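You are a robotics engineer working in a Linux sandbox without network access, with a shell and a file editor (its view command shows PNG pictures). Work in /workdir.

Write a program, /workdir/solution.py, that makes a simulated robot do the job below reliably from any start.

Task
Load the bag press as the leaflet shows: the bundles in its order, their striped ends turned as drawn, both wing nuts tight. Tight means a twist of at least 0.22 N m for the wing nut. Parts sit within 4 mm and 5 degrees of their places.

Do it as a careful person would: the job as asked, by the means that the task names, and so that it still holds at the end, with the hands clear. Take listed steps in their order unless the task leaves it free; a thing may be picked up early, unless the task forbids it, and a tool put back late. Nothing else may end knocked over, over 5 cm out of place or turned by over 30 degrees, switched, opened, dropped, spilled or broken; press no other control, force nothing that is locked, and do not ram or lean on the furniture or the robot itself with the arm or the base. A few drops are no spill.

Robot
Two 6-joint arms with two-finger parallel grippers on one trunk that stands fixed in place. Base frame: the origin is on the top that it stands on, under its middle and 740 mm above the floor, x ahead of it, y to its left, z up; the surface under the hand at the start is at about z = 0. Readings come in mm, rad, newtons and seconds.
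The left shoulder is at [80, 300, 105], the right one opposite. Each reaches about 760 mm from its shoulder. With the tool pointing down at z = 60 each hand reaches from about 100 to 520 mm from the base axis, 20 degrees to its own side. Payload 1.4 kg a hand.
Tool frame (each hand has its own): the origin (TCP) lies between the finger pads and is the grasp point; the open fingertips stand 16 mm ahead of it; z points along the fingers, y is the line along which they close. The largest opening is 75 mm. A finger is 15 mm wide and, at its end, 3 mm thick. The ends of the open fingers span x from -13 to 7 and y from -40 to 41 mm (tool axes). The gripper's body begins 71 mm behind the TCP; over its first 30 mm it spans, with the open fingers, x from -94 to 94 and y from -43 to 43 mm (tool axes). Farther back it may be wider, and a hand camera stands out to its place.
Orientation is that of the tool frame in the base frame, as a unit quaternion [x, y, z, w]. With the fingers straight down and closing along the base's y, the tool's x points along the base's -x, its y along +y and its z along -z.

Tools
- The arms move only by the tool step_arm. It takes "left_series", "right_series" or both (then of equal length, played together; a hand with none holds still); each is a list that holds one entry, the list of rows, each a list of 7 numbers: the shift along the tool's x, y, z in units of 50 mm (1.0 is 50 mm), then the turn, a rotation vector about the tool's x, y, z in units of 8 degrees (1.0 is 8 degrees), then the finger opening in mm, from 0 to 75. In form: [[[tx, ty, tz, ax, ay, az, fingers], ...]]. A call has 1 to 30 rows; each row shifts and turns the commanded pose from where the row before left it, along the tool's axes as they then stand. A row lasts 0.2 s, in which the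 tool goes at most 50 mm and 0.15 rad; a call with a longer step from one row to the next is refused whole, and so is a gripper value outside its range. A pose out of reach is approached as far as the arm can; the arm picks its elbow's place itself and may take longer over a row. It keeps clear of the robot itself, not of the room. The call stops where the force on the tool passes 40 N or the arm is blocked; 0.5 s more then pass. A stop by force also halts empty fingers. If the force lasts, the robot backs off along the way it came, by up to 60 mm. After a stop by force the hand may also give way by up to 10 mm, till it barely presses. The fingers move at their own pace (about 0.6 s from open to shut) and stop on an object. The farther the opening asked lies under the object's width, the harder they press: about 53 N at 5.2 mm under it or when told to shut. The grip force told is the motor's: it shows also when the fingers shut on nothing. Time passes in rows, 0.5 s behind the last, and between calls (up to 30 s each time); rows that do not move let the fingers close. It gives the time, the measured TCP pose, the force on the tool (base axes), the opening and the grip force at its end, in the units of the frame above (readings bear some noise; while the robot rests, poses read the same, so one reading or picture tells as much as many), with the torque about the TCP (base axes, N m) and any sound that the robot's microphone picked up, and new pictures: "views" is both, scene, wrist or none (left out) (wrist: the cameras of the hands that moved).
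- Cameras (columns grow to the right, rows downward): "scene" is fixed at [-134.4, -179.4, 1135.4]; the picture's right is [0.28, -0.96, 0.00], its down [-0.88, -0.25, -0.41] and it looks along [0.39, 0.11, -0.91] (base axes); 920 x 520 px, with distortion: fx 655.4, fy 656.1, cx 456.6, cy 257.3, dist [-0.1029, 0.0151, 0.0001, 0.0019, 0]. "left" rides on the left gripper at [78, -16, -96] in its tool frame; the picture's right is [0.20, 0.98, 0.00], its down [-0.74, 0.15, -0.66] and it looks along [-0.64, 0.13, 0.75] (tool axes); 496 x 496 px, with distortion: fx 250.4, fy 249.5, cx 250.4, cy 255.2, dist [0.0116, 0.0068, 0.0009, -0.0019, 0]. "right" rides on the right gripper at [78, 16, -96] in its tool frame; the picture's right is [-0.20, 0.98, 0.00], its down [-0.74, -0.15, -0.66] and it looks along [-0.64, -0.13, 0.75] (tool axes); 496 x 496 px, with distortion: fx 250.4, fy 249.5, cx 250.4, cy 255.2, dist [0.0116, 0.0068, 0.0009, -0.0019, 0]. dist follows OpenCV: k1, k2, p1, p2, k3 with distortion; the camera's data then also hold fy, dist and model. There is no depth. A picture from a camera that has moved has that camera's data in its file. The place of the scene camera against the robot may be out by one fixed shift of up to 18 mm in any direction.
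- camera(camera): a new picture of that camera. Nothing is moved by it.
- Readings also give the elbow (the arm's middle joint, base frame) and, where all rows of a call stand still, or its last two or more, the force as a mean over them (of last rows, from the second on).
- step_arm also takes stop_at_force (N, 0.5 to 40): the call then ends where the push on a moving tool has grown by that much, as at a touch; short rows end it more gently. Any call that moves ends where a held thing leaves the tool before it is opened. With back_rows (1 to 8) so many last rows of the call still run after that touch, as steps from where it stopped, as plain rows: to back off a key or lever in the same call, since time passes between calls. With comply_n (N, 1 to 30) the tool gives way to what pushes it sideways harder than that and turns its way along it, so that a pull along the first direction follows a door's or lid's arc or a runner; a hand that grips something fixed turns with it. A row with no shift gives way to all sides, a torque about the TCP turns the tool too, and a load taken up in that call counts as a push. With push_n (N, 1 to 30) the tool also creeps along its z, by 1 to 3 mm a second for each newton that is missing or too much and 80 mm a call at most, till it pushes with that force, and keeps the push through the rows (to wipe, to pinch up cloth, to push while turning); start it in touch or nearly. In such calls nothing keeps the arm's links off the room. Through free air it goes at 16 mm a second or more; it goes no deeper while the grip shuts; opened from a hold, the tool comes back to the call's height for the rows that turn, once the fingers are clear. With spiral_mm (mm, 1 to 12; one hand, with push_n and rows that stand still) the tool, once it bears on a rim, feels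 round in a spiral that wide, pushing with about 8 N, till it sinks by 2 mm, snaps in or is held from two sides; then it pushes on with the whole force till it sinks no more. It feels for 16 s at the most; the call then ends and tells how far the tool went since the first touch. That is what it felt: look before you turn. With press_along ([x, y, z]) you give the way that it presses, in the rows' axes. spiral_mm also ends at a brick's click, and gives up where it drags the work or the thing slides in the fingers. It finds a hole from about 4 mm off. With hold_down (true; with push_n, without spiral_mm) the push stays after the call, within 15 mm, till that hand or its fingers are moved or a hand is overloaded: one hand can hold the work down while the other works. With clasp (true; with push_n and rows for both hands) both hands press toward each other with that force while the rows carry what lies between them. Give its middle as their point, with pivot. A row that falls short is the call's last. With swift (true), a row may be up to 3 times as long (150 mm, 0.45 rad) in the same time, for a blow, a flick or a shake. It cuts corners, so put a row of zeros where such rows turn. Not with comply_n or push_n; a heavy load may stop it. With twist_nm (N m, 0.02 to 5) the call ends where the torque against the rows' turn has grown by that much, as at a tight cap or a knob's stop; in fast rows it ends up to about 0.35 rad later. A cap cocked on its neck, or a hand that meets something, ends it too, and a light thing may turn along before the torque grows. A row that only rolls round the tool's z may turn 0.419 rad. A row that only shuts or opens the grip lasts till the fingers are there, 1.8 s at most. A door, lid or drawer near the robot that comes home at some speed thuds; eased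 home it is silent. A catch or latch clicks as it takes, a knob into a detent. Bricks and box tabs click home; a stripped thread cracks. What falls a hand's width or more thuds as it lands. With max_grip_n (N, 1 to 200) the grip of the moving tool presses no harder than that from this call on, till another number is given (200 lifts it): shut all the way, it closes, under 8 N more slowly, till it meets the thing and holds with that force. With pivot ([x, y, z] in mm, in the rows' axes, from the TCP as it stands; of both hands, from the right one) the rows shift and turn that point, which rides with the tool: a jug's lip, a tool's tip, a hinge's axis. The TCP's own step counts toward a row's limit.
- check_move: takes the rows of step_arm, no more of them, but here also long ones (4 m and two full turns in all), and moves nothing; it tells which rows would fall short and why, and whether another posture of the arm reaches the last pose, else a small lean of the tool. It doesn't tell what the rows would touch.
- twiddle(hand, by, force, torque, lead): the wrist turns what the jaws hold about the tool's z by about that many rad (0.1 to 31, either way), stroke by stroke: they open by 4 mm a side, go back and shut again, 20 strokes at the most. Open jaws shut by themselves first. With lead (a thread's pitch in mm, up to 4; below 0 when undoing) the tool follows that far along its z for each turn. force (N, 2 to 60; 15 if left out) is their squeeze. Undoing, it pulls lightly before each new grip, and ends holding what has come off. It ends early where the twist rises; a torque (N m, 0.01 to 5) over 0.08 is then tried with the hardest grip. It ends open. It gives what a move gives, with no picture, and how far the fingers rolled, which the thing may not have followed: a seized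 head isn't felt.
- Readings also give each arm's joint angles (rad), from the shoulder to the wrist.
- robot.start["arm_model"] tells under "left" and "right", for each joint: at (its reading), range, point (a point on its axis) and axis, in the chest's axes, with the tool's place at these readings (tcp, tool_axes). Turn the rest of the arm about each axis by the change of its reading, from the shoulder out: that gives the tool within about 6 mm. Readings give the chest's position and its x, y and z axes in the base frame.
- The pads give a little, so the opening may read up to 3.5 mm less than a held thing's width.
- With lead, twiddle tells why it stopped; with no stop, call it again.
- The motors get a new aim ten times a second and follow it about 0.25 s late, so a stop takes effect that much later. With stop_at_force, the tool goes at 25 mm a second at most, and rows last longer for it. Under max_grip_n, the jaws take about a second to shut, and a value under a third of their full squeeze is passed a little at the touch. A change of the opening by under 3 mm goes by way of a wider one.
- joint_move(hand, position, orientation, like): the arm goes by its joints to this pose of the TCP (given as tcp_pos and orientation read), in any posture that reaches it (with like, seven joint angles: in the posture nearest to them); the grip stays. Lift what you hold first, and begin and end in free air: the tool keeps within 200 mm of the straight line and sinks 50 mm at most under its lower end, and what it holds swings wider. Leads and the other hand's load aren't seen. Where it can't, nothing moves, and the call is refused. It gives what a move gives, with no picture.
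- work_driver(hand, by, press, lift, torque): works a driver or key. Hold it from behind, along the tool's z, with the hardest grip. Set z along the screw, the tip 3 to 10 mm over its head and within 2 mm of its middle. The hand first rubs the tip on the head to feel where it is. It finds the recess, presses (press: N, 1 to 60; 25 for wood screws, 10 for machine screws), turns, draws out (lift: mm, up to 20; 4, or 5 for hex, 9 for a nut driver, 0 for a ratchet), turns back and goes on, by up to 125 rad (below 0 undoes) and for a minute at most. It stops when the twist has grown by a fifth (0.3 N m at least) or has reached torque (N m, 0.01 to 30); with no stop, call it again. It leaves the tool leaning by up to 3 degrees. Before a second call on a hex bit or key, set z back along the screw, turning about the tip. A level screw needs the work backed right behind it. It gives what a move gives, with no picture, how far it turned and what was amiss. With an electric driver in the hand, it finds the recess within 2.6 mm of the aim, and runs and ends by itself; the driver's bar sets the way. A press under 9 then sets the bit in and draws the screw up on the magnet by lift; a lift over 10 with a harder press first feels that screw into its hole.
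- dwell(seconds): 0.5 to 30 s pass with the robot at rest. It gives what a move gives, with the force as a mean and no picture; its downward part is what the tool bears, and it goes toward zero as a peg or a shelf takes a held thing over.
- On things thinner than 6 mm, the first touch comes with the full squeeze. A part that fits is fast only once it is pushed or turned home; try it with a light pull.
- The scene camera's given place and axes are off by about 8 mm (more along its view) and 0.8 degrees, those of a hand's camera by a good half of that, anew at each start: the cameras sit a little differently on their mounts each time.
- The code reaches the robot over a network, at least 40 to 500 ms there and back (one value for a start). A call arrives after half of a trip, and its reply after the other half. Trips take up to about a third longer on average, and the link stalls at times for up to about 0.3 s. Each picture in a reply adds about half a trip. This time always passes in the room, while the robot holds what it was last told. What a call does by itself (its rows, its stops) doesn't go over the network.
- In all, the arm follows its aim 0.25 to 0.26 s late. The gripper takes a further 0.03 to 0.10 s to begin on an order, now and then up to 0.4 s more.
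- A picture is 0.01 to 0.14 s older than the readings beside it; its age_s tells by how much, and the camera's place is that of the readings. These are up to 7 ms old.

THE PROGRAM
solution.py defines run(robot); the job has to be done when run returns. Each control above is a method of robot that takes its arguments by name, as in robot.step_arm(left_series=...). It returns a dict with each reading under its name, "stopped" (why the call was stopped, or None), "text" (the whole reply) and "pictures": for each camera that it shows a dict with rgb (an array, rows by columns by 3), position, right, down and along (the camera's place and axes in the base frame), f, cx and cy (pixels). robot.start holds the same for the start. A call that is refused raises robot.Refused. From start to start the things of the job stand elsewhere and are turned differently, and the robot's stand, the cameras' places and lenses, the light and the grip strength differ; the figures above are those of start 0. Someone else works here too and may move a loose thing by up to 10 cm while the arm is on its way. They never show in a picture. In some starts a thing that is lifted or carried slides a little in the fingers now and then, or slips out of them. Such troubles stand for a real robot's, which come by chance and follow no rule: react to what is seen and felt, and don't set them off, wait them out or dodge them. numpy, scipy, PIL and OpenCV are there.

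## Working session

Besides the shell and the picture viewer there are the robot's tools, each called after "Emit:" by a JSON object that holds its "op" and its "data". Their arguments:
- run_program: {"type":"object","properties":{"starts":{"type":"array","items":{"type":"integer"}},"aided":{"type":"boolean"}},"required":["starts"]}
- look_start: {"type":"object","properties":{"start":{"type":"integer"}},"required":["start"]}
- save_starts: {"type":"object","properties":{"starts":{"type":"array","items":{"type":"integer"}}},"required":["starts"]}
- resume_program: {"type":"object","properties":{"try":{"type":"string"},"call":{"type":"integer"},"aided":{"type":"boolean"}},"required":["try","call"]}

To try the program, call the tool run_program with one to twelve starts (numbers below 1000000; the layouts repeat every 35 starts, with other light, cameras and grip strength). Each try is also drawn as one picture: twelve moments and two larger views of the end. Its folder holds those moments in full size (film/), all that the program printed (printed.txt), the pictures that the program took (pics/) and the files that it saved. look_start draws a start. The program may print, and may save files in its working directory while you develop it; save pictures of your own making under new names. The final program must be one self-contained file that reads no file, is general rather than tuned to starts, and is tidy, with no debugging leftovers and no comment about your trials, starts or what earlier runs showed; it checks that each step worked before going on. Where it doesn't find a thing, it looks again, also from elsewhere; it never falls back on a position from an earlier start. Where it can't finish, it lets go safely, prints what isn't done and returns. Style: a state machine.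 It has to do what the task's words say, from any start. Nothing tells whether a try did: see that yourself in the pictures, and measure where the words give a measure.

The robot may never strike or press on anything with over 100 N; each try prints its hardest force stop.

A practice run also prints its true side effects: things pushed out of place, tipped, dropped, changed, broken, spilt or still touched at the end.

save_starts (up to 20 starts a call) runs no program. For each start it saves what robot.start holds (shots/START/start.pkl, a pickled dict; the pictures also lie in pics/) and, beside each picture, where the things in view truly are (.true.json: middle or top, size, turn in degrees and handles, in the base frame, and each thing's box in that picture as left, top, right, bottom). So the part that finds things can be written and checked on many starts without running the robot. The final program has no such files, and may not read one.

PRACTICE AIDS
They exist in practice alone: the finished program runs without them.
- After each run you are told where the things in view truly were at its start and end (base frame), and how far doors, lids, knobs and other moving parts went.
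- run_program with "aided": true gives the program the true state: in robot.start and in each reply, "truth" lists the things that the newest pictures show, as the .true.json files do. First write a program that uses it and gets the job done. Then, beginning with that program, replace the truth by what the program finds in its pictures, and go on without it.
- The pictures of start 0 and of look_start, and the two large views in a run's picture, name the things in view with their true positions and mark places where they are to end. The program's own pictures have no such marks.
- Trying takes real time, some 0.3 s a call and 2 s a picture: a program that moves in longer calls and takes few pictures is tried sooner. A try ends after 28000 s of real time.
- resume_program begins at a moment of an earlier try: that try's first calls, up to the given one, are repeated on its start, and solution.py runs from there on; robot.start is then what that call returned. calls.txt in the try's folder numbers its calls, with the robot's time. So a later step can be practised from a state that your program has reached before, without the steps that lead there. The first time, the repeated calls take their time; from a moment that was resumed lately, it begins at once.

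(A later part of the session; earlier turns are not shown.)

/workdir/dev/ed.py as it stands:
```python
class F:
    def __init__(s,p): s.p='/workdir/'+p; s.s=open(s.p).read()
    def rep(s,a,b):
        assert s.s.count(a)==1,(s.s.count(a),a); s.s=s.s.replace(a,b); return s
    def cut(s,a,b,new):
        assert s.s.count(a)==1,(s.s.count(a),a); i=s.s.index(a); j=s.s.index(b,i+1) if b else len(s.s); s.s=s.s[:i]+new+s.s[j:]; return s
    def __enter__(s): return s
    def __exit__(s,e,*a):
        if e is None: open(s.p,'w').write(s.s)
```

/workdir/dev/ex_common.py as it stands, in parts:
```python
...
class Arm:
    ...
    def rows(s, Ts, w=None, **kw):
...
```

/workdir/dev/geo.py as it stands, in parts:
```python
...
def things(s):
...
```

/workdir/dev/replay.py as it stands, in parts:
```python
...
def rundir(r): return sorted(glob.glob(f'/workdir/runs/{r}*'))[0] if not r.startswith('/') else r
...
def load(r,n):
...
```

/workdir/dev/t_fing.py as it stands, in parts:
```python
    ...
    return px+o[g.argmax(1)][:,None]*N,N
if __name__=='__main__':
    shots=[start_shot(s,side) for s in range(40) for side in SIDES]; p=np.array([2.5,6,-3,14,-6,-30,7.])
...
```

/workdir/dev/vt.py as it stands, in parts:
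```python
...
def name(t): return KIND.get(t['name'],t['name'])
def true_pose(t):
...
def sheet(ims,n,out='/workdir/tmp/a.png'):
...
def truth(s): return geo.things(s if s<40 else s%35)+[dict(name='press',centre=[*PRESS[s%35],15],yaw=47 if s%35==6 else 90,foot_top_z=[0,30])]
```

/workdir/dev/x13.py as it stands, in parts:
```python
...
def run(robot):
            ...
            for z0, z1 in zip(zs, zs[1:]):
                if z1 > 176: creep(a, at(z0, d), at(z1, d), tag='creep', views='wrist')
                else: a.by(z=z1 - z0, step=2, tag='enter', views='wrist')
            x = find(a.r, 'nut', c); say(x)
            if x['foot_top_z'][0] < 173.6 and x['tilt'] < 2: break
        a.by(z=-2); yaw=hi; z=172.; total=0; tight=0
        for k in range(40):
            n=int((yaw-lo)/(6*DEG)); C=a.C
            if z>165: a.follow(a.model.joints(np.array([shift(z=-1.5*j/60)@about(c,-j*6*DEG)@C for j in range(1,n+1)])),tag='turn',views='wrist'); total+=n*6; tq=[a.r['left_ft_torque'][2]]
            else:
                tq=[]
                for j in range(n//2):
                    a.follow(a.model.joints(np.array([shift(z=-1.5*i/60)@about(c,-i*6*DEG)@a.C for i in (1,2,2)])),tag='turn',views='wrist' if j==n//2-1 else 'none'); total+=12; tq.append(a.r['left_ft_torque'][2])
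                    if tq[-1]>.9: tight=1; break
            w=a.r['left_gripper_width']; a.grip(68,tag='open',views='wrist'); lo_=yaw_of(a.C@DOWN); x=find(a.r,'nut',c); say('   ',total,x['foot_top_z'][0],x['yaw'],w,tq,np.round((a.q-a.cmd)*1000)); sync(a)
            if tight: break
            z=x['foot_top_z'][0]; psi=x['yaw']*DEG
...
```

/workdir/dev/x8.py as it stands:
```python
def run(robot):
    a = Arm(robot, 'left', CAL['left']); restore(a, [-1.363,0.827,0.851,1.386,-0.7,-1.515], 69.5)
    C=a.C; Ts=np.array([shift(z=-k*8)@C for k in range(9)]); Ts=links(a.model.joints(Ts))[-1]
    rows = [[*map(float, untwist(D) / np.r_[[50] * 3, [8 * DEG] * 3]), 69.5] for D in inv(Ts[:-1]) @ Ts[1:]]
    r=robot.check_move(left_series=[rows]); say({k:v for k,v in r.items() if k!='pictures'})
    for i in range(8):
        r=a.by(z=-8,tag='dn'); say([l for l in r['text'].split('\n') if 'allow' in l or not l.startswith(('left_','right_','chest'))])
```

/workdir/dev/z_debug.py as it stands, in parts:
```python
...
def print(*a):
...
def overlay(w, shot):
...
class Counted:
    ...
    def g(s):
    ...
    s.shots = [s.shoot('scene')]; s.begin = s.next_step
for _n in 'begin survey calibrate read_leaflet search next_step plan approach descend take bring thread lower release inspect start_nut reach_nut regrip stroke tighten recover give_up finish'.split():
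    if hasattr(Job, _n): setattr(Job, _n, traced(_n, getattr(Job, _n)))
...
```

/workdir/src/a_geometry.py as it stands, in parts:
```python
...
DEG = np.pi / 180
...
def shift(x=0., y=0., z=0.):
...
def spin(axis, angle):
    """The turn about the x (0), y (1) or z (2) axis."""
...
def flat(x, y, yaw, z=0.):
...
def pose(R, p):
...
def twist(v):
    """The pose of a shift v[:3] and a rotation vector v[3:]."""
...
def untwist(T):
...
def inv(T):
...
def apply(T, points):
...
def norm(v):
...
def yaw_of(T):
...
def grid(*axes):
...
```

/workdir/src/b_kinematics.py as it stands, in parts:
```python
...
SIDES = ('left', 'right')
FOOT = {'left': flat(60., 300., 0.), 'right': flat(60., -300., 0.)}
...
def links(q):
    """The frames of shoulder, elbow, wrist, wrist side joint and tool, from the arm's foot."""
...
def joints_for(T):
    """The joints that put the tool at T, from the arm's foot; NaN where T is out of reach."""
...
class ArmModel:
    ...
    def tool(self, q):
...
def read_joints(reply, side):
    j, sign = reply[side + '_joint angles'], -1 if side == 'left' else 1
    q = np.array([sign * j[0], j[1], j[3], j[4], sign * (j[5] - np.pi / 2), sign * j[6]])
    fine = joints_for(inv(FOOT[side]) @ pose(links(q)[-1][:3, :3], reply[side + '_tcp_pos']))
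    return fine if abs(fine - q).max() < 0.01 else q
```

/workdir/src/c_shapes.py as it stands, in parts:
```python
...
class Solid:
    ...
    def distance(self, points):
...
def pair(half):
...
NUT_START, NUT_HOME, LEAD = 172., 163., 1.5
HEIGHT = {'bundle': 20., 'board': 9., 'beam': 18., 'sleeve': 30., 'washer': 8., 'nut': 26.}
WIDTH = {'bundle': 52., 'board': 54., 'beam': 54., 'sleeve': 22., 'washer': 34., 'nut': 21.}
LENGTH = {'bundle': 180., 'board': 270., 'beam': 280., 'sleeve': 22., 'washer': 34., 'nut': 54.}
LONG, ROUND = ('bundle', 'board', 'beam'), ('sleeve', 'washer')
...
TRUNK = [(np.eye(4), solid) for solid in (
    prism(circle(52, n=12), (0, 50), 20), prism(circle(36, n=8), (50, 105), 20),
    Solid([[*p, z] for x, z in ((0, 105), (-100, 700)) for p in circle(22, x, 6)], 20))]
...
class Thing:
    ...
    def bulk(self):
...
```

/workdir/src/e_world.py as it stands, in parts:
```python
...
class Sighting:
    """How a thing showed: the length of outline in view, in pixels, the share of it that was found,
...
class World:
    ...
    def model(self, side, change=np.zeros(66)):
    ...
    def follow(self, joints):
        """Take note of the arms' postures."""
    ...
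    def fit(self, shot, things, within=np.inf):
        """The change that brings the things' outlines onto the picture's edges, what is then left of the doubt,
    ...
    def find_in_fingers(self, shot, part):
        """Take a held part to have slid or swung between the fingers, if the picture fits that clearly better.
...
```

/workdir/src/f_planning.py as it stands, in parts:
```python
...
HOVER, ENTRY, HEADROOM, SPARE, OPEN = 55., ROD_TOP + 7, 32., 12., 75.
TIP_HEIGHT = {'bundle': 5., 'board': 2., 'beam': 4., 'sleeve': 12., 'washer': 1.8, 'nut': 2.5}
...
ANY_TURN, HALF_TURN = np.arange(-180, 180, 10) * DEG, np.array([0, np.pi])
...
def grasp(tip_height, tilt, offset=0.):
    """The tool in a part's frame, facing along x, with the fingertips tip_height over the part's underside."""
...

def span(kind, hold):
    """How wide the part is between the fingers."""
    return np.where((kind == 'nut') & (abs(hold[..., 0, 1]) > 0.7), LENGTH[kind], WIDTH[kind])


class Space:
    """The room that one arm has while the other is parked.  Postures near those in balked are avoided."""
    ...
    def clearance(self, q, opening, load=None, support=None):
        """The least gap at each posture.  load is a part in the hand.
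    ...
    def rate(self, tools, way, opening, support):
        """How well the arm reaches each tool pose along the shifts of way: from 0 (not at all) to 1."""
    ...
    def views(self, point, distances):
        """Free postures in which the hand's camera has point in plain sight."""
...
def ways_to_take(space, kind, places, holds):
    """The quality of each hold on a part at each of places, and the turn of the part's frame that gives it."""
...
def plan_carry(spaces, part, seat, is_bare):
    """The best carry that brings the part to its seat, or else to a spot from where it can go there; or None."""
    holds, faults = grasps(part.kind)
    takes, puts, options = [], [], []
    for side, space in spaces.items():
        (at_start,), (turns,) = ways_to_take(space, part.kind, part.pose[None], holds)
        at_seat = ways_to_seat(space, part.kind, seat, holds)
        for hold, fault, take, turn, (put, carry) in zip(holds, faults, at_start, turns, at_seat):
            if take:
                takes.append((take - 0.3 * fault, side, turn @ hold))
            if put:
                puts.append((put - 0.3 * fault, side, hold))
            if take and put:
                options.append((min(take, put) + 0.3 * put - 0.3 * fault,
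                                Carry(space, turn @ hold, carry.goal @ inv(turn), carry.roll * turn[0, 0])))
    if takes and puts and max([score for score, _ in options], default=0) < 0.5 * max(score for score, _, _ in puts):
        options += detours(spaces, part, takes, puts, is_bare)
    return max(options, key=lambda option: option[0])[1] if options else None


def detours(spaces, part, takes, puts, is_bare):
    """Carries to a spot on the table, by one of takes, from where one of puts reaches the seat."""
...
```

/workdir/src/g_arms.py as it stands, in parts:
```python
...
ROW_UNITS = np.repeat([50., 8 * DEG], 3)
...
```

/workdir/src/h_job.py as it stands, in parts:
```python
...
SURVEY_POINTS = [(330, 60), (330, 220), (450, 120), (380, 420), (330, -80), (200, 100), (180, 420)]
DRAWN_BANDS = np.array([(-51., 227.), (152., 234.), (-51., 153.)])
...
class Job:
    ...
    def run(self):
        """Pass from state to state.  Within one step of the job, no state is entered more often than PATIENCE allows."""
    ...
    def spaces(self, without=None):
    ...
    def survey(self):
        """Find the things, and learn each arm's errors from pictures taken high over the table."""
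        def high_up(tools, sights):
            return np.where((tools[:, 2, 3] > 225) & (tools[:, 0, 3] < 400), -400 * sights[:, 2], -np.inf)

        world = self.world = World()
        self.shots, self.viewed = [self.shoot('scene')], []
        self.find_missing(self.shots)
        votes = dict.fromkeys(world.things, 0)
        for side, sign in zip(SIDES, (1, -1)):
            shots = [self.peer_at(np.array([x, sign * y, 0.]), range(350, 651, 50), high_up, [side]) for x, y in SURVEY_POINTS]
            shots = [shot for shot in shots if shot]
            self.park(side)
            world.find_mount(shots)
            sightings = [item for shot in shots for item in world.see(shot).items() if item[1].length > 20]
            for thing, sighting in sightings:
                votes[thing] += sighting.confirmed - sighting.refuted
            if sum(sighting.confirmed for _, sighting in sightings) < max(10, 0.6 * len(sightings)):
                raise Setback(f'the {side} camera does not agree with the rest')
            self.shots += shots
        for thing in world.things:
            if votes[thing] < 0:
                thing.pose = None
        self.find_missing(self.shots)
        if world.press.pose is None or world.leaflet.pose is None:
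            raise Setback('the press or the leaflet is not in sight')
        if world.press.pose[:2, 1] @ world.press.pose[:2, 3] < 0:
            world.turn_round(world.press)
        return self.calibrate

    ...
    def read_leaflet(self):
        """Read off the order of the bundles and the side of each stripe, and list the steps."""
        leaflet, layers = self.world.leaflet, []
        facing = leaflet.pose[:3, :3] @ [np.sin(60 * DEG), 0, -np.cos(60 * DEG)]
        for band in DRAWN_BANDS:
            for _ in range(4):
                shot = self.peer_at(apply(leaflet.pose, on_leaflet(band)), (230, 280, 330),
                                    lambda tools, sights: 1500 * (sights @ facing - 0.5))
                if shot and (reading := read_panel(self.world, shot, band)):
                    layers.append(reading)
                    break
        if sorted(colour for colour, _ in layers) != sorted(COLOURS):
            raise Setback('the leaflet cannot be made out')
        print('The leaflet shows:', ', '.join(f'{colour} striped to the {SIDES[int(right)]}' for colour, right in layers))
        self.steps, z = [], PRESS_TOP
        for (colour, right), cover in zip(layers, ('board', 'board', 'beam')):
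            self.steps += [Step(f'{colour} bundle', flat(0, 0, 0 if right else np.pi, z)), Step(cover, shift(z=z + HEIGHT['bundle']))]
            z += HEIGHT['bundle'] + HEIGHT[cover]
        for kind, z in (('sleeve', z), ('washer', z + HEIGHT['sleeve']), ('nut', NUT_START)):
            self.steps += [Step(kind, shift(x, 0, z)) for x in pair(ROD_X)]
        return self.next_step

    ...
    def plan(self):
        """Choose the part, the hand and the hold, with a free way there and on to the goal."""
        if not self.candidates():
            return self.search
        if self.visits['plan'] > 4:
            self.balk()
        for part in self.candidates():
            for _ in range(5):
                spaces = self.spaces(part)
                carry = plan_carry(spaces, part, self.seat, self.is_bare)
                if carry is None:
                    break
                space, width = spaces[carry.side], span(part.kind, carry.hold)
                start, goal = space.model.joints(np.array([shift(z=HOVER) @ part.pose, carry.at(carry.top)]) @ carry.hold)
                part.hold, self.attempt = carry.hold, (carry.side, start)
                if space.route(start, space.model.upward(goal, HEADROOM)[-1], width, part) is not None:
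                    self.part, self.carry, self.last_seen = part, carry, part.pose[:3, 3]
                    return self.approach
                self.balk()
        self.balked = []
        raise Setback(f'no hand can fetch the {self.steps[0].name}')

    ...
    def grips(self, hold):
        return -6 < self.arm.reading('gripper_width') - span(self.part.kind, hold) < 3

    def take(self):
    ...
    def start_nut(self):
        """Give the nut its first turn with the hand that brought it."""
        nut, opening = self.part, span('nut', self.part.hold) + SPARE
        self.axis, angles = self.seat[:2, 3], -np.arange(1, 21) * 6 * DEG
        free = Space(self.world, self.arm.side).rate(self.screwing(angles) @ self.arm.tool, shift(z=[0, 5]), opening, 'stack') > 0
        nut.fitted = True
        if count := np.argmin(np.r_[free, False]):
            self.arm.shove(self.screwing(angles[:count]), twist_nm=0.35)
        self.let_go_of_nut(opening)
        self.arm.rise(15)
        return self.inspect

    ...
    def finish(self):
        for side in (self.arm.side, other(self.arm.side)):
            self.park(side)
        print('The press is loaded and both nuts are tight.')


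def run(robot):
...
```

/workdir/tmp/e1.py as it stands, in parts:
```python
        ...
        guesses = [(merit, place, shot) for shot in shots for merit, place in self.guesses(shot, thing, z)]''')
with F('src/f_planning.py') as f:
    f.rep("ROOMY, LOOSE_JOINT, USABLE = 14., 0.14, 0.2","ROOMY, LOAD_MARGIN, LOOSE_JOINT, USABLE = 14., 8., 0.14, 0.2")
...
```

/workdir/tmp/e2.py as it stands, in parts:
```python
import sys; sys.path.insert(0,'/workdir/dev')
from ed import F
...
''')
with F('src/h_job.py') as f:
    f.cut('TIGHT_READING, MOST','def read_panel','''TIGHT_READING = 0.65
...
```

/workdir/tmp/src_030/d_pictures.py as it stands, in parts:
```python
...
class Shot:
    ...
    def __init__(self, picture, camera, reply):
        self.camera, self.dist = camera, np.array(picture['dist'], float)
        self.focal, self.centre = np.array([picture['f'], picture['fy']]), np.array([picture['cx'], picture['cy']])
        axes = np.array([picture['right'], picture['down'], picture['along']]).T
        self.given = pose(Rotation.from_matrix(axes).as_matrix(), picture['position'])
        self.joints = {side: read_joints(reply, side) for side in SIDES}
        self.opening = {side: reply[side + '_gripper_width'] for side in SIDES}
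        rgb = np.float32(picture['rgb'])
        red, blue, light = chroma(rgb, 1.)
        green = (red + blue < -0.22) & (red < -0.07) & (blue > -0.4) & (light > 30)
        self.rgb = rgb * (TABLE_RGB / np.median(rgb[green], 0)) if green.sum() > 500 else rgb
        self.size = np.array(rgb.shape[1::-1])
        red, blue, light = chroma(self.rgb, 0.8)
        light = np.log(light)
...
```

```bash
cd /workdir && cat > dev/fake.py <<'E'
"""Kinematic stand-in: the real state machine with perfect sight."""
from vt import *
from h_job import *
import h_job, traceback
class Refused(Exception): pass
def reading(side,q):
    sign=-1 if side=='left' else 1
    return [sign*q[0],q[1],0,q[2],q[3],sign*q[4]+np.pi/2,sign*q[5]]
class Fake:
    Refused=Refused
    def __init__(s):
        s.T={k:FOOT[k]@links(np.array([0,.43,1.3,1.4,0,0.]))[-1] for k in SIDES}; s.w={k:75. for k in SIDES}; s.t=0; s.job=None; s.mz=0; s.start=s.reply(); s.worst=(99,)
    def reply(s,stopped=None):
        r=dict(t=s.t,stopped=stopped)
        for k in SIDES:
            q=joints_for(inv(FOOT[k])@s.T[k]); r.update({k+'_joint angles':reading(k,q),k+'_tcp_pos':s.T[k][:3,3],k+'_gripper_width':s.w[k],k+'_ft_torque':[0,0,s.mz],k+'_force':[0,0,0]})
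        return r
    def dwell(s,seconds): return s.reply()
    def step_arm(s,**kw):
        side='left' if 'left_series' in kw else 'right'; rows=kw[side+'_series'][0]; j=s.job; Q=[]
        for r in rows:
            assert norm(np.array(r[:3]))<=1 and norm(np.array(r[3:6]))*8*DEG<=.15,r
            s.T[side]=s.T[side]@twist(np.array(r[:6])*ROW_UNITS); s.t+=.2; Q.append(joints_for(inv(FOOT[side])@s.T[side]))
        s.t+=.8; o=rows[-1][6]
        if o: s.w[side]=o; s.mz=0
        elif s.w[side]>0 and j.part: s.w[side]=float(span(j.part.kind,inv(j.part.pose)@s.T[side]))-1
        if j.world.press.pose is not None:
            sp=Space(j.world,side,j.part); c=sp.clearance(np.array(Q),s.w[side],support='stack').min()
            if c<s.worst[0]: s.worst=(round(c,1),s.state,str(j.part))
        if 'twist_nm' in kw and j.part.pose[2,3]<NUT_HOME+.3: s.mz=1; return s.reply('twist')
        return s.reply()
class Dummy: pass
def setup(w,s):
    left=list(w.things)
    for t in truth(s):
        th=next((x for x in left if str(x)==name(t)),None)
        if th: left.remove(th); th.pose=true_pose(t)
    if w.press.pose[:2,1]@w.press.pose[:2,3]<0: w.press.pose=w.press.pose@spin(2,np.pi)
def play(s,verbose=False):
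    f=Fake(); j=f.job=Job(f); log=[]; views=[0]
    def shoot(c): views[0]+=1; return Dummy()
    j.shoot=shoot; j.look=lambda *a,**k:None; j.find_missing=lambda shots:setup(j.world,s) if j.world.press.pose is None else None
    World.see=lambda w,shot,things=None:dict.fromkeys(w.things,Sighting(100,1,0)); World.find_mount=lambda *a:None
    def bare(p): return (p[...,0]>60)&(p[...,0]<640)&(abs(p[...,1])<620)
    j.is_bare=bare
    h_job.read_panel=lambda w,shot,band:[('orange',True),('purple',False),('pink',True)][int(norm(DRAWN_BANDS-band).argmin())]
    h_job.print=lambda *a:None if a[0].startswith(('The leaflet shows','The press is')) else log.append(' ['+' '.join(a)+'] ')
    for n in 'begin survey calibrate read_leaflet search next_step plan approach descend take bring thread lower release inspect start_nut reach_nut regrip stroke tighten recover give_up finish'.split():
        def wrapd(n,g):
            def h():
                f.state=n
                if verbose: print(n,j.part,j.part and j.part.pose is not None and j.part.pose[:3,3])
                if n=='calibrate': log.append('v%d/%d '%tuple(sum(k==x for k,_ in j.viewed) for x in SIDES))
                if n=='approach': log.append((j.carry.side[0].upper() if j.carry.final else j.carry.side[0]))
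                if n=='next_step': log.append(' ')
                if n=='stroke': log.append('.')
                if n=='search': log.append('S')
                return g()
            h.__name__=n; return h
        setattr(j,n,wrapd(n,getattr(j,n)))
    t0=time.process_time()
    try: j.run()
    except Exception: log.append(traceback.format_exc()[-700:])
    import re
    print(s,re.sub(r'\.{2,}',lambda m:'n%d'%len(m[0]),''.join(log))[:600],'t%d cpu%d'%(f.t,time.process_time()-t0),f.worst,flush=True)
    return j
if __name__=='__main__':
    for s in sys.argv[1:]: play(int(s))
E
export OMP_NUM_THREADS=1; time python dev/fake.py 1 2
```

```text
1 v4/4  L R lL R L R R R L R L R n18 n18 .  t1007 cpu8 (np.float64(7.5), 'lower', 'board')
2 v4/4  L R lL R L R L  [Setback in plan: no hand can fetch the sleeve] S [Setback in plan: no hand can fetch the sleeve] S [Setback in plan: no hand can fetch the sleeve] S [Setback in plan: no hand can fetch the sleeve] S [Setback in plan: no hand can fetch the sleeve] S [Setback in plan: no hand can fetch the sleeve] S [Setback in plan: no hand can fetch the sleeve] S [Setback in plan: no hand can fetch the sleeve]  [Not done: fit the right sleeve, fit the left washer, fit the right washer, fit the left nut, fit the right nut, tighten the nuts]  t434 cpu7 (np.float64(8.4), 'release', 'orange bundle')
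real	0m16.637s
user	0m16.425s
sys	0m0.136s
```

```bash
cd /workdir && export OMP_NUM_THREADS=1; sed -i "s/s.worst=(round(c,1)/s.worst=(round(float(c),1)/; s/''.join(log))\[:600\]/re.sub(r'( \\\\[Setback[^]]*\\\\] S?)\\\\1+',r'\\\\1*',''.join(log)))[:260]/" dev/fake.py; cat > dev/fakeall.sh <<'E'
export OMP_NUM_THREADS=1; cd /workdir
python dev/fake.py $(seq 0 2 34) > tmp/f0.txt 2>&1 &
python dev/fake.py $(seq 1 2 34) > tmp/f1.txt 2>&1; wait; sort -n tmp/f0.txt tmp/f1.txt
E
bash dev/fakeall.sh
```

```text
0 v4/4  L R lL R lL R L L L L L R n18 n18 .  t1043 cpu9 (9.1, 'lower', 'orange bundle')
1 v4/4  L R lL R L R R R L R L R n18 n18 .  t1007 cpu8 (7.5, 'lower', 'board')
2 v4/4  L R lL R L R L  [Setback in plan: no hand can fetch the sleeve] S* [Setback in plan: no hand can fetch the sleeve]  [Not done: fit the right sleeve, fit the left washer, fit the right washer, fit the left nut, fit the right nut, tighten the nuts]  t434 cpu8 (8.4, 'release', 'orange bundle')
3 v4/4  L R L R lL R L  [Setback in plan: no hand can fetch the sleeve] S* [Setback in plan: no hand can fetch the sleeve]  [Not done: fit the right sleeve, fit the left washer, fit the right washer, fit the left nut, fit the right nut, tighten the nuts]  t430 cpu7 (9.1, 'lower', 'orange bundle')
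4 v4/4  L R lL R lL R L R R  [Setback in plan: no hand can fetch the washer] S* [Setback in plan: no hand can fetch the washer]  [Not done: fit the right washer, fit the left nut, fit the right nut, tighten the nuts]  t535 cpu10 (-0.8, 'descend', 'board')
5 v4/4  lL R L R lL R L R L R L R n18 n18 .  t1067 cpu9 (7.5, 'lower', 'board')
6 v4/4  L L L R  [Setback in plan: no hand can fetch the pink bundle] S* [Setback in plan: no hand can fetch the pink bundle]  [Not done: fit the pink bundle, fit the beam, fit the left sleeve, fit the right sleeve, fit the left washer, fit the right washer, fit t268 cpu4 (6.9, 'descend', 'board')
7 v4/3  L R lL R lL R L SSSSSSS [Not done: fit the right sleeve, fit the left washer, fit the right washer, fit the left nut, fit the right nut, tighten the nuts]  t1157 cpu12 (9.1, 'lower', 'orange bundle')
8 v4/4  L L L R L R L L L R L L n18 n18 .  t999 cpu8 (-3.3, 'descend', 'purple bundle')
9 v4/4  lL R lR R lR R L R R R L R n18 n18 .  t1082 cpu10 (9.0, 'lower', 'orange bundle')
10 v4/4  lL L lL R lL R L L L R L L n18 n18 .  t1091 cpu9 (9.1, 'lower', 'orange bundle')
11 v4/4  L lL L R L R L R L R L R n18 n18 .  t1037 cpu11 (7.9, 'lower', 'board')
12 v4/4  L R lL R lL R L R L R R R n18 n18 .  t1044 cpu8 (9.1, 'lower', 'orange bundle')
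13 v4/4  R R R R L R R R L R L R n18 n18 .  t969 cpu11 (2.3, 'descend', 'nut')
14 v4/4  L R R R L R R R L R L R n18 n18 .  t989 cpu7 (3.0, 'take', 'purple bundle')
15 v4/4  L R lL R L R L L L R L R n18 n18 .  t1022 cpu8 (2.6, 'take', 'sleeve')
16 v4/4  L R lL R lL R L L L L L R n18 n18 .  t1041 cpu8 (7.5, 'lower', 'board')
17 v4/3  R R rR R L R L R L R L lR n18 n18 .  t1044 cpu11 (8.0, 'take', 'purple bundle')
18 v4/3  R R R R R R R R R R R R n18 n18 .  t937 cpu9 (5.8, 'lower', 'orange bundle')
19 v4/4  L R L R lL R L R L R L R n18 n18 .  t1054 cpu9 (3.2, 'descend', 'purple bundle')
20 v4/4  L L L R L R L L L R L R n18 n18 .  t1000 cpu8 (5.1, 'release', 'purple bundle')
21 v4/4  L R lL R lL R L L L R L R n18 n18 .  t1049 cpu9 (9.1, 'lower', 'orange bundle')
22 v4/4  L R lL R L R L L L R R R n18 n18 .  t1005 cpu7 (7.6, 'descend', 'orange bundle')
23 v4/4  lL L L L L R L L L L L L n18 n18 .  t997 cpu10 (9.1, 'lower', 'orange bundle')
24 v4/4  L R L R lL R L R L R L R n18 n18 .  t1058 cpu10 (3.2, 'descend', 'washer')
25 v4/4  lL L lL R lL R L L L R L R n18 n18 .  t1069 cpu9 (5.6, 'descend', 'beam')
26 v4/4  L R lL R L R L R L R L R n18 n18 .  t1051 cpu12 (5.8, 'descend', 'nut')
27 v4/4  L R R R L R L R L R R R n18 n18 .  t985 cpu9 (5.1, 'release', 'purple bundle')
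28 v3/4  L L L R L R L L L R L L n18 n18 .  t986 cpu9 (5.8, 'lower', 'board')
29 v4/3  L L lL R lL R L L R R L L n18 n18 .  t1027 cpu11 (6.7, 'descend', 'washer')
30 v4/4  L R lL R L R L R L R R R n18 n18 .  t1022 cpu9 (8.9, 'take', 'sleeve')
31 v4/4  L R lL R lL R L R L R L R n18 n18 .  t1073 cpu9 (9.1, 'lower', 'orange bundle')
32 v4/4  lL R lL R L R L R L  [Setback in plan: no hand can fetch the washer] S* [Setback in plan: no hand can fetch the washer]  [Not done: fit the right washer, fit the left nut, fit the right nut, tighten the nuts]  t553 cpu7 (9.1, 'lower', 'orange bundle')
33 v4/4  R R lR R R R R R L R L R n18 n18 .  t1001 cpu12 (3.2, 'bring', 'nut')
34 v4/4  L R L R L R L R L R L R n18 n18 .  t1005 cpu8 (7.5, 'lower', 'board')
```

```bash
cd /workdir && export OMP_NUM_THREADS=1; cat > tmp/t1.py <<'E'
import sys; sys.path[:0]=['/workdir/dev']
from fake import *
ims=[]
for s in (2,3,32,4,6,7):
    w=World(); setup(w,s)
    im=np.full((330,560,3),255,np.uint8)
    P=lambda p:(np.c_[280-p[:,1]*.42,300-p[:,0]*.42]).round().astype(np.int32)
    for T,so in TRUNK: cv2.polylines(im,[cv2.convexHull(P(apply(T,so.corners)))],True,(150,150,150))
    for t in w.things:
        for T,so in t.bulk(): cv2.polylines(im,[cv2.convexHull(P(apply(T,so.corners)))],True,{'sleeve':(0,0,0),'washer':(255,0,0),'nut':(0,180,220),'bundle':{'orange':(0,120,255),'purple':(200,0,130),'pink':(200,130,255),None:0}[t.colour]}.get(t.kind,(30,70,130)))
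    cv2.putText(im,str(s),(5,20),0,.7,0); ims.append(im)
    print(s,[(t.kind,apply(inv(w.press.pose),t.pose[:3,3])[:2].round()) for t in w.parts if t.pose is not None and t.round and w.press.bulk()[0][1].distance(apply(inv(w.press.pose),t.pose[:3,3]))<60], [(str(t),t.pose[:2,3].round(),round(yaw_of(t.pose)/DEG)) for t in w.parts if s==6 and t.kind=='bundle' or s==4 and t.kind=='washer'],[str(t) for t in w.things if t.pose is None])
sheet(ims,2)
E
python tmp/t1.py
```

```text
2 [('washer', array([-148.,  100.])), ('sleeve', array([52., 56.]))] [] []
3 [('sleeve', array([-29.,  57.])), ('sleeve', array([ 39., -85.]))] [] []
32 [('washer', array([-44., -61.])), ('sleeve', array([113., -99.]))] [] []
4 [] [('washer', array([ 29., 178.]), -42), ('washer', array([358.,  13.]), 175)] []
6 [('washer', array([-21.,  56.]))] [('orange bundle', array([463., 472.]), -67), ('purple bundle', array([574., 152.]), 33), ('pink bundle', array([639., 335.]), -68)] ['ream']
7 [] [] ['nut', 'washer', 'sleeve']
```

View /workdir/tmp/a.png

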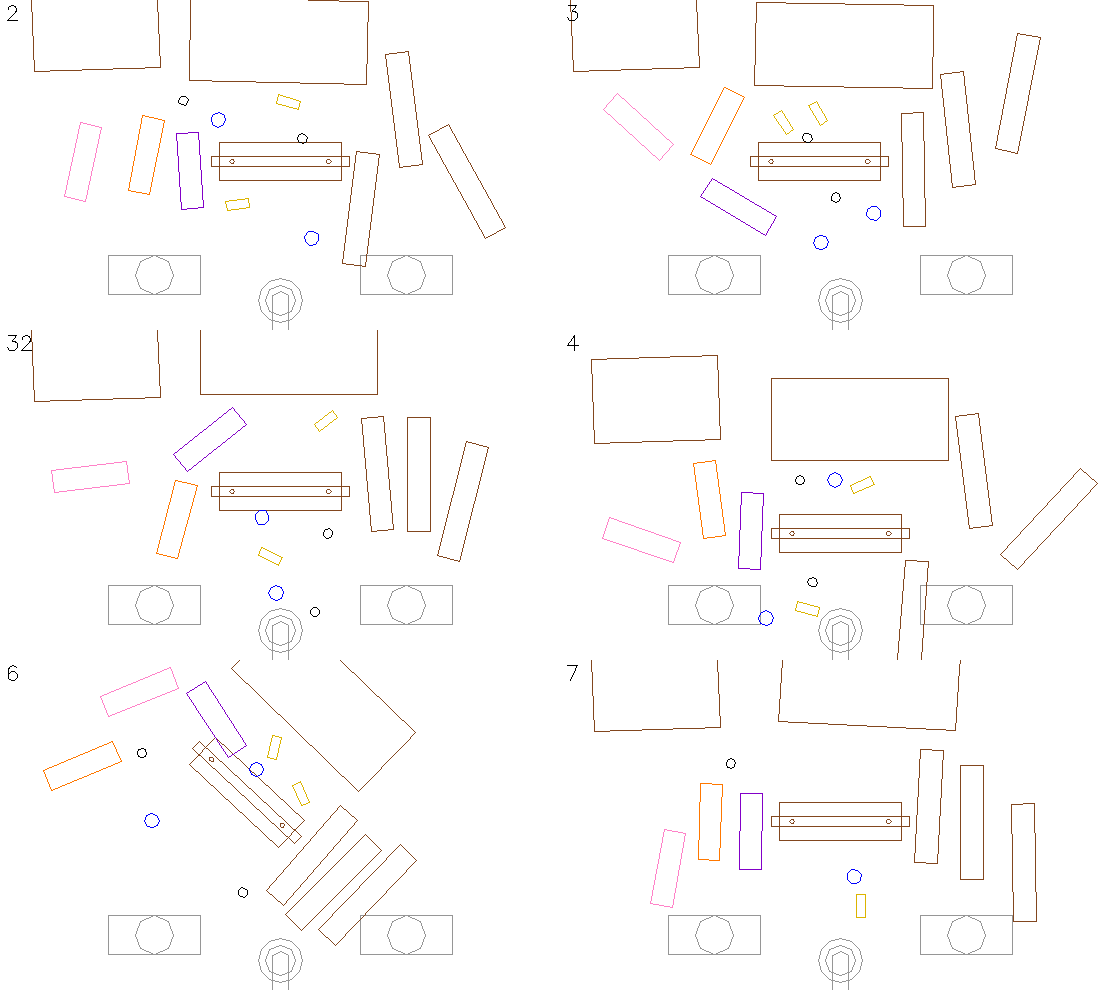

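```bash
cd /workdir && export OMP_NUM_THREADS=1; cat > tmp/t2.py <<'E'
import sys; sys.path[:0]=['/workdir/dev']
from fake import *
def world(s,stack):
    w=World(); setup(w,s); z=30
    if stack:
        for k in (0,3,1,4,2,5):
            t=w.parts[k]; t.pose=w.press.pose@shift(z=z); t.fitted=True; z+=HEIGHT[t.kind]
    return w
for s,kind,near in ((2,'sleeve',(386,-52)),(3,'sleeve',(387,79)),(32,'washer',(269,44)),(4,'washer',(29,178))):
  for stack in (0,1):
    w=world(s,stack); part=min((t for t in w.parts if t.kind==kind),key=lambda t:norm(t.pose[:2,3]-near))
    for side in SIDES:
        sp=Space(w,side,part)
        G=grid(np.arange(-180,180,10),np.arange(-32,61,4),[-4,0,4],[-10,0,10],[0,1])
        yaw,tilt,off,roll,high=G.T
        tip=TIP_HEIGHT[kind]+high*(8 if kind=='sleeve' else 2)+abs(roll)*DEG*(WIDTH[kind]/2+6)*(kind=='washer')
        tools=flat(*part.pose[:2,3],yaw*DEG)@grasp(tip,tilt*DEG,off)@spin(0,roll*DEG)
        q=sp.rate(tools,shift(z=[0,HOVER]),WIDTH[kind]+SPARE,'table')
        base=(off==0)&(roll==0)&(high==0)&(tilt>=-20)&(tilt<48)
        o=[]
        for nm,m in (('base',base),('noroll',roll==0),('all',base|True)):
            k=(q*m).argmax(); o.append(f'{nm} {(q*m)[k]:.2f} {G[k].astype(int) if (q*m)[k] else ""}')
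        if q.max(): print(s,'stack' if stack else 'empty',side,*o)
E
python tmp/t2.py; python - <<'E'
import cv2,numpy as np
a=cv2.imread('/workdir/shots/4/pics/000_scene.png'); b=cv2.imread('/workdir/shots/6/pics/000_scene.png')
cv2.imwrite('/workdir/tmp/a.png',np.vstack([a,b]))
E
```

```text
2 empty left base 0.00  noroll 0.43 [ 0 16  4  0  1] all 0.57 [ 0  4  4 10  1]
2 empty right base 0.36 [0 0 0 0 0] noroll 0.64 [0 0 4 0 0] all 0.64 [  0   0   4 -10   1]
2 stack left base 0.00  noroll 0.21 [ 0 12  0  0  1] all 0.29 [ 0  4  0 10  1]
2 stack right base 0.00  noroll 0.29 [0 8 0 0 1] all 0.57 [  0  -4   4 -10   1]
3 empty left base 0.35 [0 4 0 0 0] noroll 0.66 [0 4 4 0 1] all 0.71 [ 0  0  4 10  1]
3 empty right base 0.00  noroll 0.46 [ 0 20  4  0  1] all 0.51 [  0  12   4 -10   1]
3 stack left base 0.00  noroll 0.37 [10 -4  4  0  1] all 0.57 [ 0 -4  4 10  1]
3 stack right base 0.00  noroll 0.00  all 0.30 [  0   8   0 -10   1]
32 empty left base 0.37 [-170   -4    0    0    0] noroll 0.66 [-170   -4    4    0    0] all 0.68 [-10  48  -4 -10   1]
32 empty right base 0.63 [-180   -8    0    0    0] noroll 0.67 [ 0 48 -4  0  0] all 0.90 [-180   -4    4  -10    0]
32 stack left base 0.00  noroll 0.66 [ 0 48 -4  0  1] all 0.66 [ 0 48 -4  0  1]
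32 stack right base 0.00  noroll 0.67 [ 0 48 -4  0  0] all 0.67 [ 0 48 -4  0  0]
```

View /workdir/tmp/a.png

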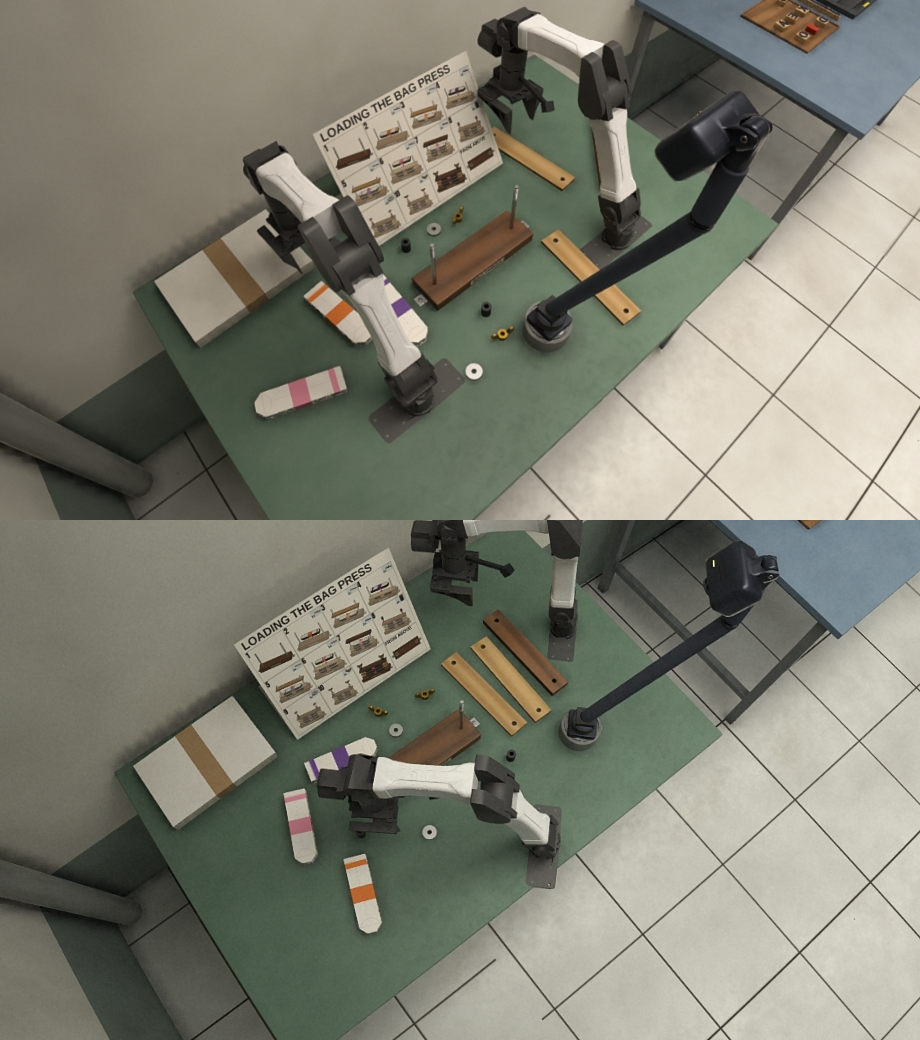

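```bash
cd /workdir && export OMP_NUM_THREADS=1; cat > tmp/t3.py <<'E'
import sys; sys.path[:0]=['/workdir/dev']
from fake import *
w=World(); setup(w,6)
for k in (0,1): w.parts[k].pose=None
part=w.parts[2]; sp=Space(w,'left',part)
for skew,roll in ((0,0),(10,0),(15,0),(20,0),(25,0),(0,6),(0,10),(0,14),(15,6)):
    G=grid([0,180],np.arange(-24,45,4),np.arange(-65,66,10),[-skew,skew],[-roll,roll])
    turn,tilt,off,sk,ro=G.T
    tools=part.pose@spin(2,turn*DEG)@shift(off)@spin(2,sk*DEG)@shift(z=abs(ro)*DEG*32)@spin(0,ro*DEG)@grasp(3+0*tilt,tilt*DEG)
    q=sp.rate(tools,shift(z=[0,HOVER]),72,'table'); k=q.argmax(); print(skew,roll,'%.2f'%q[k],G[k],(q>.5).sum())
E
python tmp/t3.py; python - <<'E'
import sys; sys.path[:0]=['/workdir/dev']
from vt import *
for s in (6,41):
  try: print([(t['name'][:6],t['centre'][:2],t['yaw']) for t in geo.things(s)])
  except Exception as e: print(e)
E
```

```text
0 0 0.00 [  0. -24. -65.   0.   0.] 0
10 0 0.00 [  0. -24. -65. -10.   0.] 0
15 0 0.00 [  0. -24. -65. -15.   0.] 0
20 0 0.99 [  0.  44. -45.  20.   0.] 18
25 0 1.00 [  0.  40. -65.  25.   0.] 42
0 6 0.00 [  0. -24. -65.   0.  -6.] 0
0 10 0.00 [  0. -24. -65.   0. -10.] 0
0 14 1.00 [  0.  40. -65.   0.  14.] 108
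15 6 1.00 [  0.  40. -65.  15.   6.] 33
[('orange', [463.0, 472.0], -67.0), ('press ', [250.0, -75.0], -41.0), ('purple', [574.0, 152.0], 33.0), ('press ', [186.0, -127.0], -45.0), ('pink b', [639.0, 335.0], -68.0), ('top be', [156.0, -208.0], 136.0), ('spacer', [162.0, 90.0], 154.0), ('spacer', [494.0, 330.0], 133.0), ('thick ', [455.0, 57.0], 179.0), ('thick ', [333.0, 306.0], -86.0), ('wing n', [507.0, 14.0], -13.0), ('wing n', [397.0, -49.0], -156.0), ('leafle', [618.0, -102.0], -134.0)]
[Errno 2] No such file or directory: '/workdir/shots/41/pics/000_scene.true.json'
```

```bash
cd /workdir && export OMP_NUM_THREADS=1; cat > tmp/e.py <<'E'
import sys; sys.path[:0]=['/workdir/dev']
from ed import F
with F('src/f_planning.py') as f:
    f.rep('''def span(kind, hold):
    """How wide the part is between the fingers."""
    return np.where((kind == 'nut') & (abs(hold[..., 0, 1]) > 0.7), LENGTH[kind], WIDTH[kind])
''','''def awkward_grasps(kind):
    """Holds that only serve to fetch a part out of a tight spot: askew, off its middle, steep, high or rolled."""
    if kind in LONG:
        turn, tilt, offset, skew = grid(HALF_TURN, np.arange(20, 48, 4) * DEG, np.arange(-45, 46, 15), pair(20 * DEG)).T
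        return spin(2, turn) @ flat(offset, 0, skew) @ grasp(TIP_HEIGHT[kind], tilt), 0.3 * tilt + abs(offset) / 200
    tall = kind == 'sleeve'
    tilt, offset, roll = grid(np.arange(-20, 56, 4) * DEG, (-3.5, 0, 3.5), np.arange(-tall, 1 + tall) * 10 * DEG).T
    return grasp(TIP_HEIGHT[kind] + 7 * tall, tilt, offset) @ spin(0, roll), 0.3 * abs(tilt) + abs(offset) / 20 + abs(roll)


def span(kind, hold):
    """How wide the part is between the fingers."""
    askew = abs(hold[..., 0, 1])
    return np.where((kind == 'nut') & (askew > 0.7), LENGTH[kind], WIDTH[kind] + 8 * (kind in LONG) * (askew > 0.25))
''')
    f.rep('''    if takes and puts and max([score for score, _ in options], default=0) < 0.5 * max(score for score, _, _ in puts):
        options += detours(spaces, part, takes, puts, is_bare)
''','''    if max([score for score, _, _ in takes], default=0) < 0.3:
        holds, faults = awkward_grasps(part.kind)
        for side, space in spaces.items():
            (at_start,), (turns,) = ways_to_take(space, part.kind, part.pose[None], holds)
            takes += [(take - 0.3 * fault, side, turn @ hold) for hold, fault, take, turn in zip(holds, faults, at_start, turns) if take]
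    if takes and puts and max([score for score, _ in options], default=0) < 0.5 * max(score for score, _, _ in puts):
        options += detours(spaces, part, takes, puts, is_bare)
''')
with F('src/h_job.py') as f:
    f.rep('''        return -6 < self.arm.reading('gripper_width') - span(self.part.kind, hold) < 3
''','''        width, kind = self.arm.reading('gripper_width'), self.part.kind
        return (WIDTH[kind] if self.part.long else span(kind, hold)) - 6 < width < span(kind, hold) + 3
''')
E
python tmp/e.py; python dev/fake.py 2 3 32 6 | cut -c1-200
```

```text
2 v4/4  L R lL R L R rL R L R L R n18 n18 .  t1059 cpu16 (7.0, 'take', 'sleeve')
3 v4/4  L R L R lL R lL L L R lL L n18 n18 .  t1061 cpu19 (4.2, 'descend', 'nut')
32 v4/4  lL R lL R L R L R rL L L R n18 n18 .  t1092 cpu12 (6.0, 'descend', 'washer')
6 v4/4  L L L R lR rR L L L  [Setback in plan: no hand can fetch the washer] S* [Setback in plan: no hand can fetch the washer]  [Not done: fit the right washer, fit the left nut, fit the right nut, t
```

```bash
cd /workdir && export OMP_NUM_THREADS=1; cat > tmp/t4.py <<'E'
import sys; sys.path[:0]=['/workdir/dev']
from fake import *
for s in (1,17):
  w=World(); setup(w,s)
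  sp=Space(w,'right')
  for x,y in SURVEY_POINTS:
    p=np.array([x,-y,0.]); q=sp.views(p,range(350,651,50)); T=sp.model.tool(q); ok=(T[:,2,3]>225)&(T[:,0,3]<400)
    print(s,(x,y),len(q),(T[:,2,3]>225).sum(),ok.sum(),T[:,2,3].max().round(), (T[:,2,3]>200).sum(),(T[:,2,3]>180).sum())
E
python tmp/t4.py; grep -h -A60 "^SURVEY" runs/030_start1/out.txt | grep -E "see|find" | cut -c1-100 | head -14
```

```text
1 (330, 60) 53 2 2 233.0 22 33
1 (330, 220) 5 0 0 209.0 2 4
1 (450, 120) 102 12 12 252.0 41 56
1 (380, 420) 34 1 1 227.0 15 22
1 (330, -80) 98 16 16 261.0 41 53
   find ream 1 None
   see 5 left 8 
   see 7 left 8 
   see 10 right 6 
   see 12 right 11 
   find ream 5 None
   see 15 right 5 
   find ream 1 None
   see 17 right 4 nut?(64,0.45,0.02) 
   find ream 1 None
   see 19 right 7 
   see 21 right 8 
   see 23 right 9 pre?(776,0.49,0.00) ora?(189,0.40,0.00) pin?(162,0.32,0.00) 
   see 26 left 4 nut?(109,0.49,0.08) Traceback (most recent call last):
  File "/workdir/tmp/t4.py", line 8, in <module>
    print(s,(x,y),len(q),(T[:,2,3]>225).sum(),ok.sum(),T[:,2,3].max().round(), (T[:,2,3]>200).sum(),(T[:,2,3]>180).sum())
                                                       ~~~~~~~~~~~~^^
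    return umr_maximum(a, axis, None, out, keepdims, initial, where)
ValueError: zero-size array to reduction operation maximum which has no identity
```

```bash
cd /workdir && export OMP_NUM_THREADS=1; cat > tmp/t5.py <<'E'
import sys; sys.path[:0]=['/workdir/dev']
from replay import *
import os
def held(r):
    d=rundir(r)
    for f in sorted(glob.glob(d+'/w*.pkl')):
        x=pickle.load(open(f,'rb'))
        if x['camera']!='scene' and any(t[1] for t in x['things']): yield int(f[-8:-4])
for r in ('030_start2','030_start20','030_start1'):
    o=[];t0=time.process_time();n_=0
    for n in held(r):
        w,sh=load(r,n); w.follow(sh.joints); t=next(t for t in w.parts if t.hand); h=t.hold
        ok=w.find_in_fingers(sh,t); d=untwist(h@inv(t.hold))*[1,1,1,57,57,57]; n_+=1
        if not ok: o.append(f'{n}:{t.kind}?')
        elif abs(d).max()>1e-6: o.append(f'{n}:{t.kind}{d.round(1)}')
    print(r,n_,'%.1f'%((time.process_time()-t0)/n_),*o)
E
sed -i 's/def rundir(r): return sorted(glob.glob(f.\/workdir\/runs\/{r}\*.))\[0\]/def rundir(r): return sorted(glob.glob(f"\/workdir\/runs\/{r}*"))[0]/' dev/replay.py; python tmp/t5.py
```

```text
030_start2 24 0.7 95:board[ 2.2  0.5 -6.8 -0.1 -7.  -0.6] 111:board[-2.1  1.8 -0.7  0.5  2.1 -0.9] 116:board[-0.5  0.5 14.8  1.1 13.4 -0.6] 129:board[ 1.   0.4 14.6  0.8 13.4 -0.5] 142:board[-0.9  0.8 14.9  0.9 10.2 -0.8] 151:board[ 2.4  0.9 14.3  0.8  6.2 -0.8] 156:board[ 0.5  1.1 14.6  0.7  6.5 -0.8] 169:board[-0.1  1.  14.5  0.8  6.2 -0.8] 174:board[ 1.8  1.2 14.3  0.6  6.2 -0.8] 187:board[ 0.9  1.3 14.3  0.5  6.2 -0.8] 192:board[ 1.7  1.3 14.2  0.5  6.2 -0.8] 201:board[ 1.7  1.5 14.1  0.5  6.1 -0.9] 206:board[ 1.6  1.5 14.5  0.5  6.3 -0.8] 216:board[-0.4  1.5 15.   0.5  6.4 -0.9] 221:board[ 1.5  1.5 14.8  0.5  6.4 -0.8] 230:board[ 1.3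  1.6 14.8  0.6  6.4 -0.9] 235:board[ 1.8  1.7 15.   0.5  6.5 -0.9] 245:board[ 2.1  1.8 14.8  0.5  6.4 -1. ] 250:board[ 1.1  1.8 14.9  0.6  6.5 -1. ] 263:board[ 1.   1.9 14.7  0.7  6.2 -1.1]
030_start20 28 0.6 60:bundle[ 1.5 -0.1 -4.3  0.  -4.1  0.1] 409:nut[ 0.9  0.  -0.5  0.  -3.5 -0. ]
030_start1 33 0.6 94:board[ 0.7 -0.6 -3.6 -0.2  1.7 -0.1] 107:board[-1.  -0.6 -3.8 -0.2  1.6 -0.3] 362:washer[-2.5 -0.9  1.8 -0.6  1.4  0. ] 396:washer? 428:nut[-3.1 -0.2  2.5 -0.4  8.7 -0.1]
```

```bash
cd /workdir && export OMP_NUM_THREADS=1; cat > tmp/t6.py <<'E'
import sys; sys.path[:0]=['/workdir/dev']
from replay import *
A=[];B=[]
for n in (94,362,396,428):
    w,sh=load('030_start1',n); w.follow(sh.joints); t=next(t for t in w.parts if t.hand)
    s0=w.fit(sh,[t])[2][0]
    c=(slice(0,1488),slice(0,1488)) if t.long else (slice(600,1100),slice(520,1020))
    f=lambda:cv2.resize(overlay(w,sh,3,[t])[c],(330,330),interpolation=cv2.INTER_AREA) if not t.long else overlay(w,sh,1,[t])[100:430,80:410]
    A.append(f()); w.find_in_fingers(sh,t); B.append(f()); s1=w.fit(sh,[t])[2][0]
    print(n,'%.0f %.2f %.2f -> %.0f %.2f'%(s0.length,s0.found,s0.bare,s1.length,s1.found))
sheet(A+B,4)
E
python tmp/t6.py
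```

```text
94 376 0.64 0.00 -> 379 0.95
362 122 0.95 0.00 -> 124 0.92
396 111 0.49 0.00 -> 111 0.49
428 207 0.51 0.00 -> 213 0.62
```

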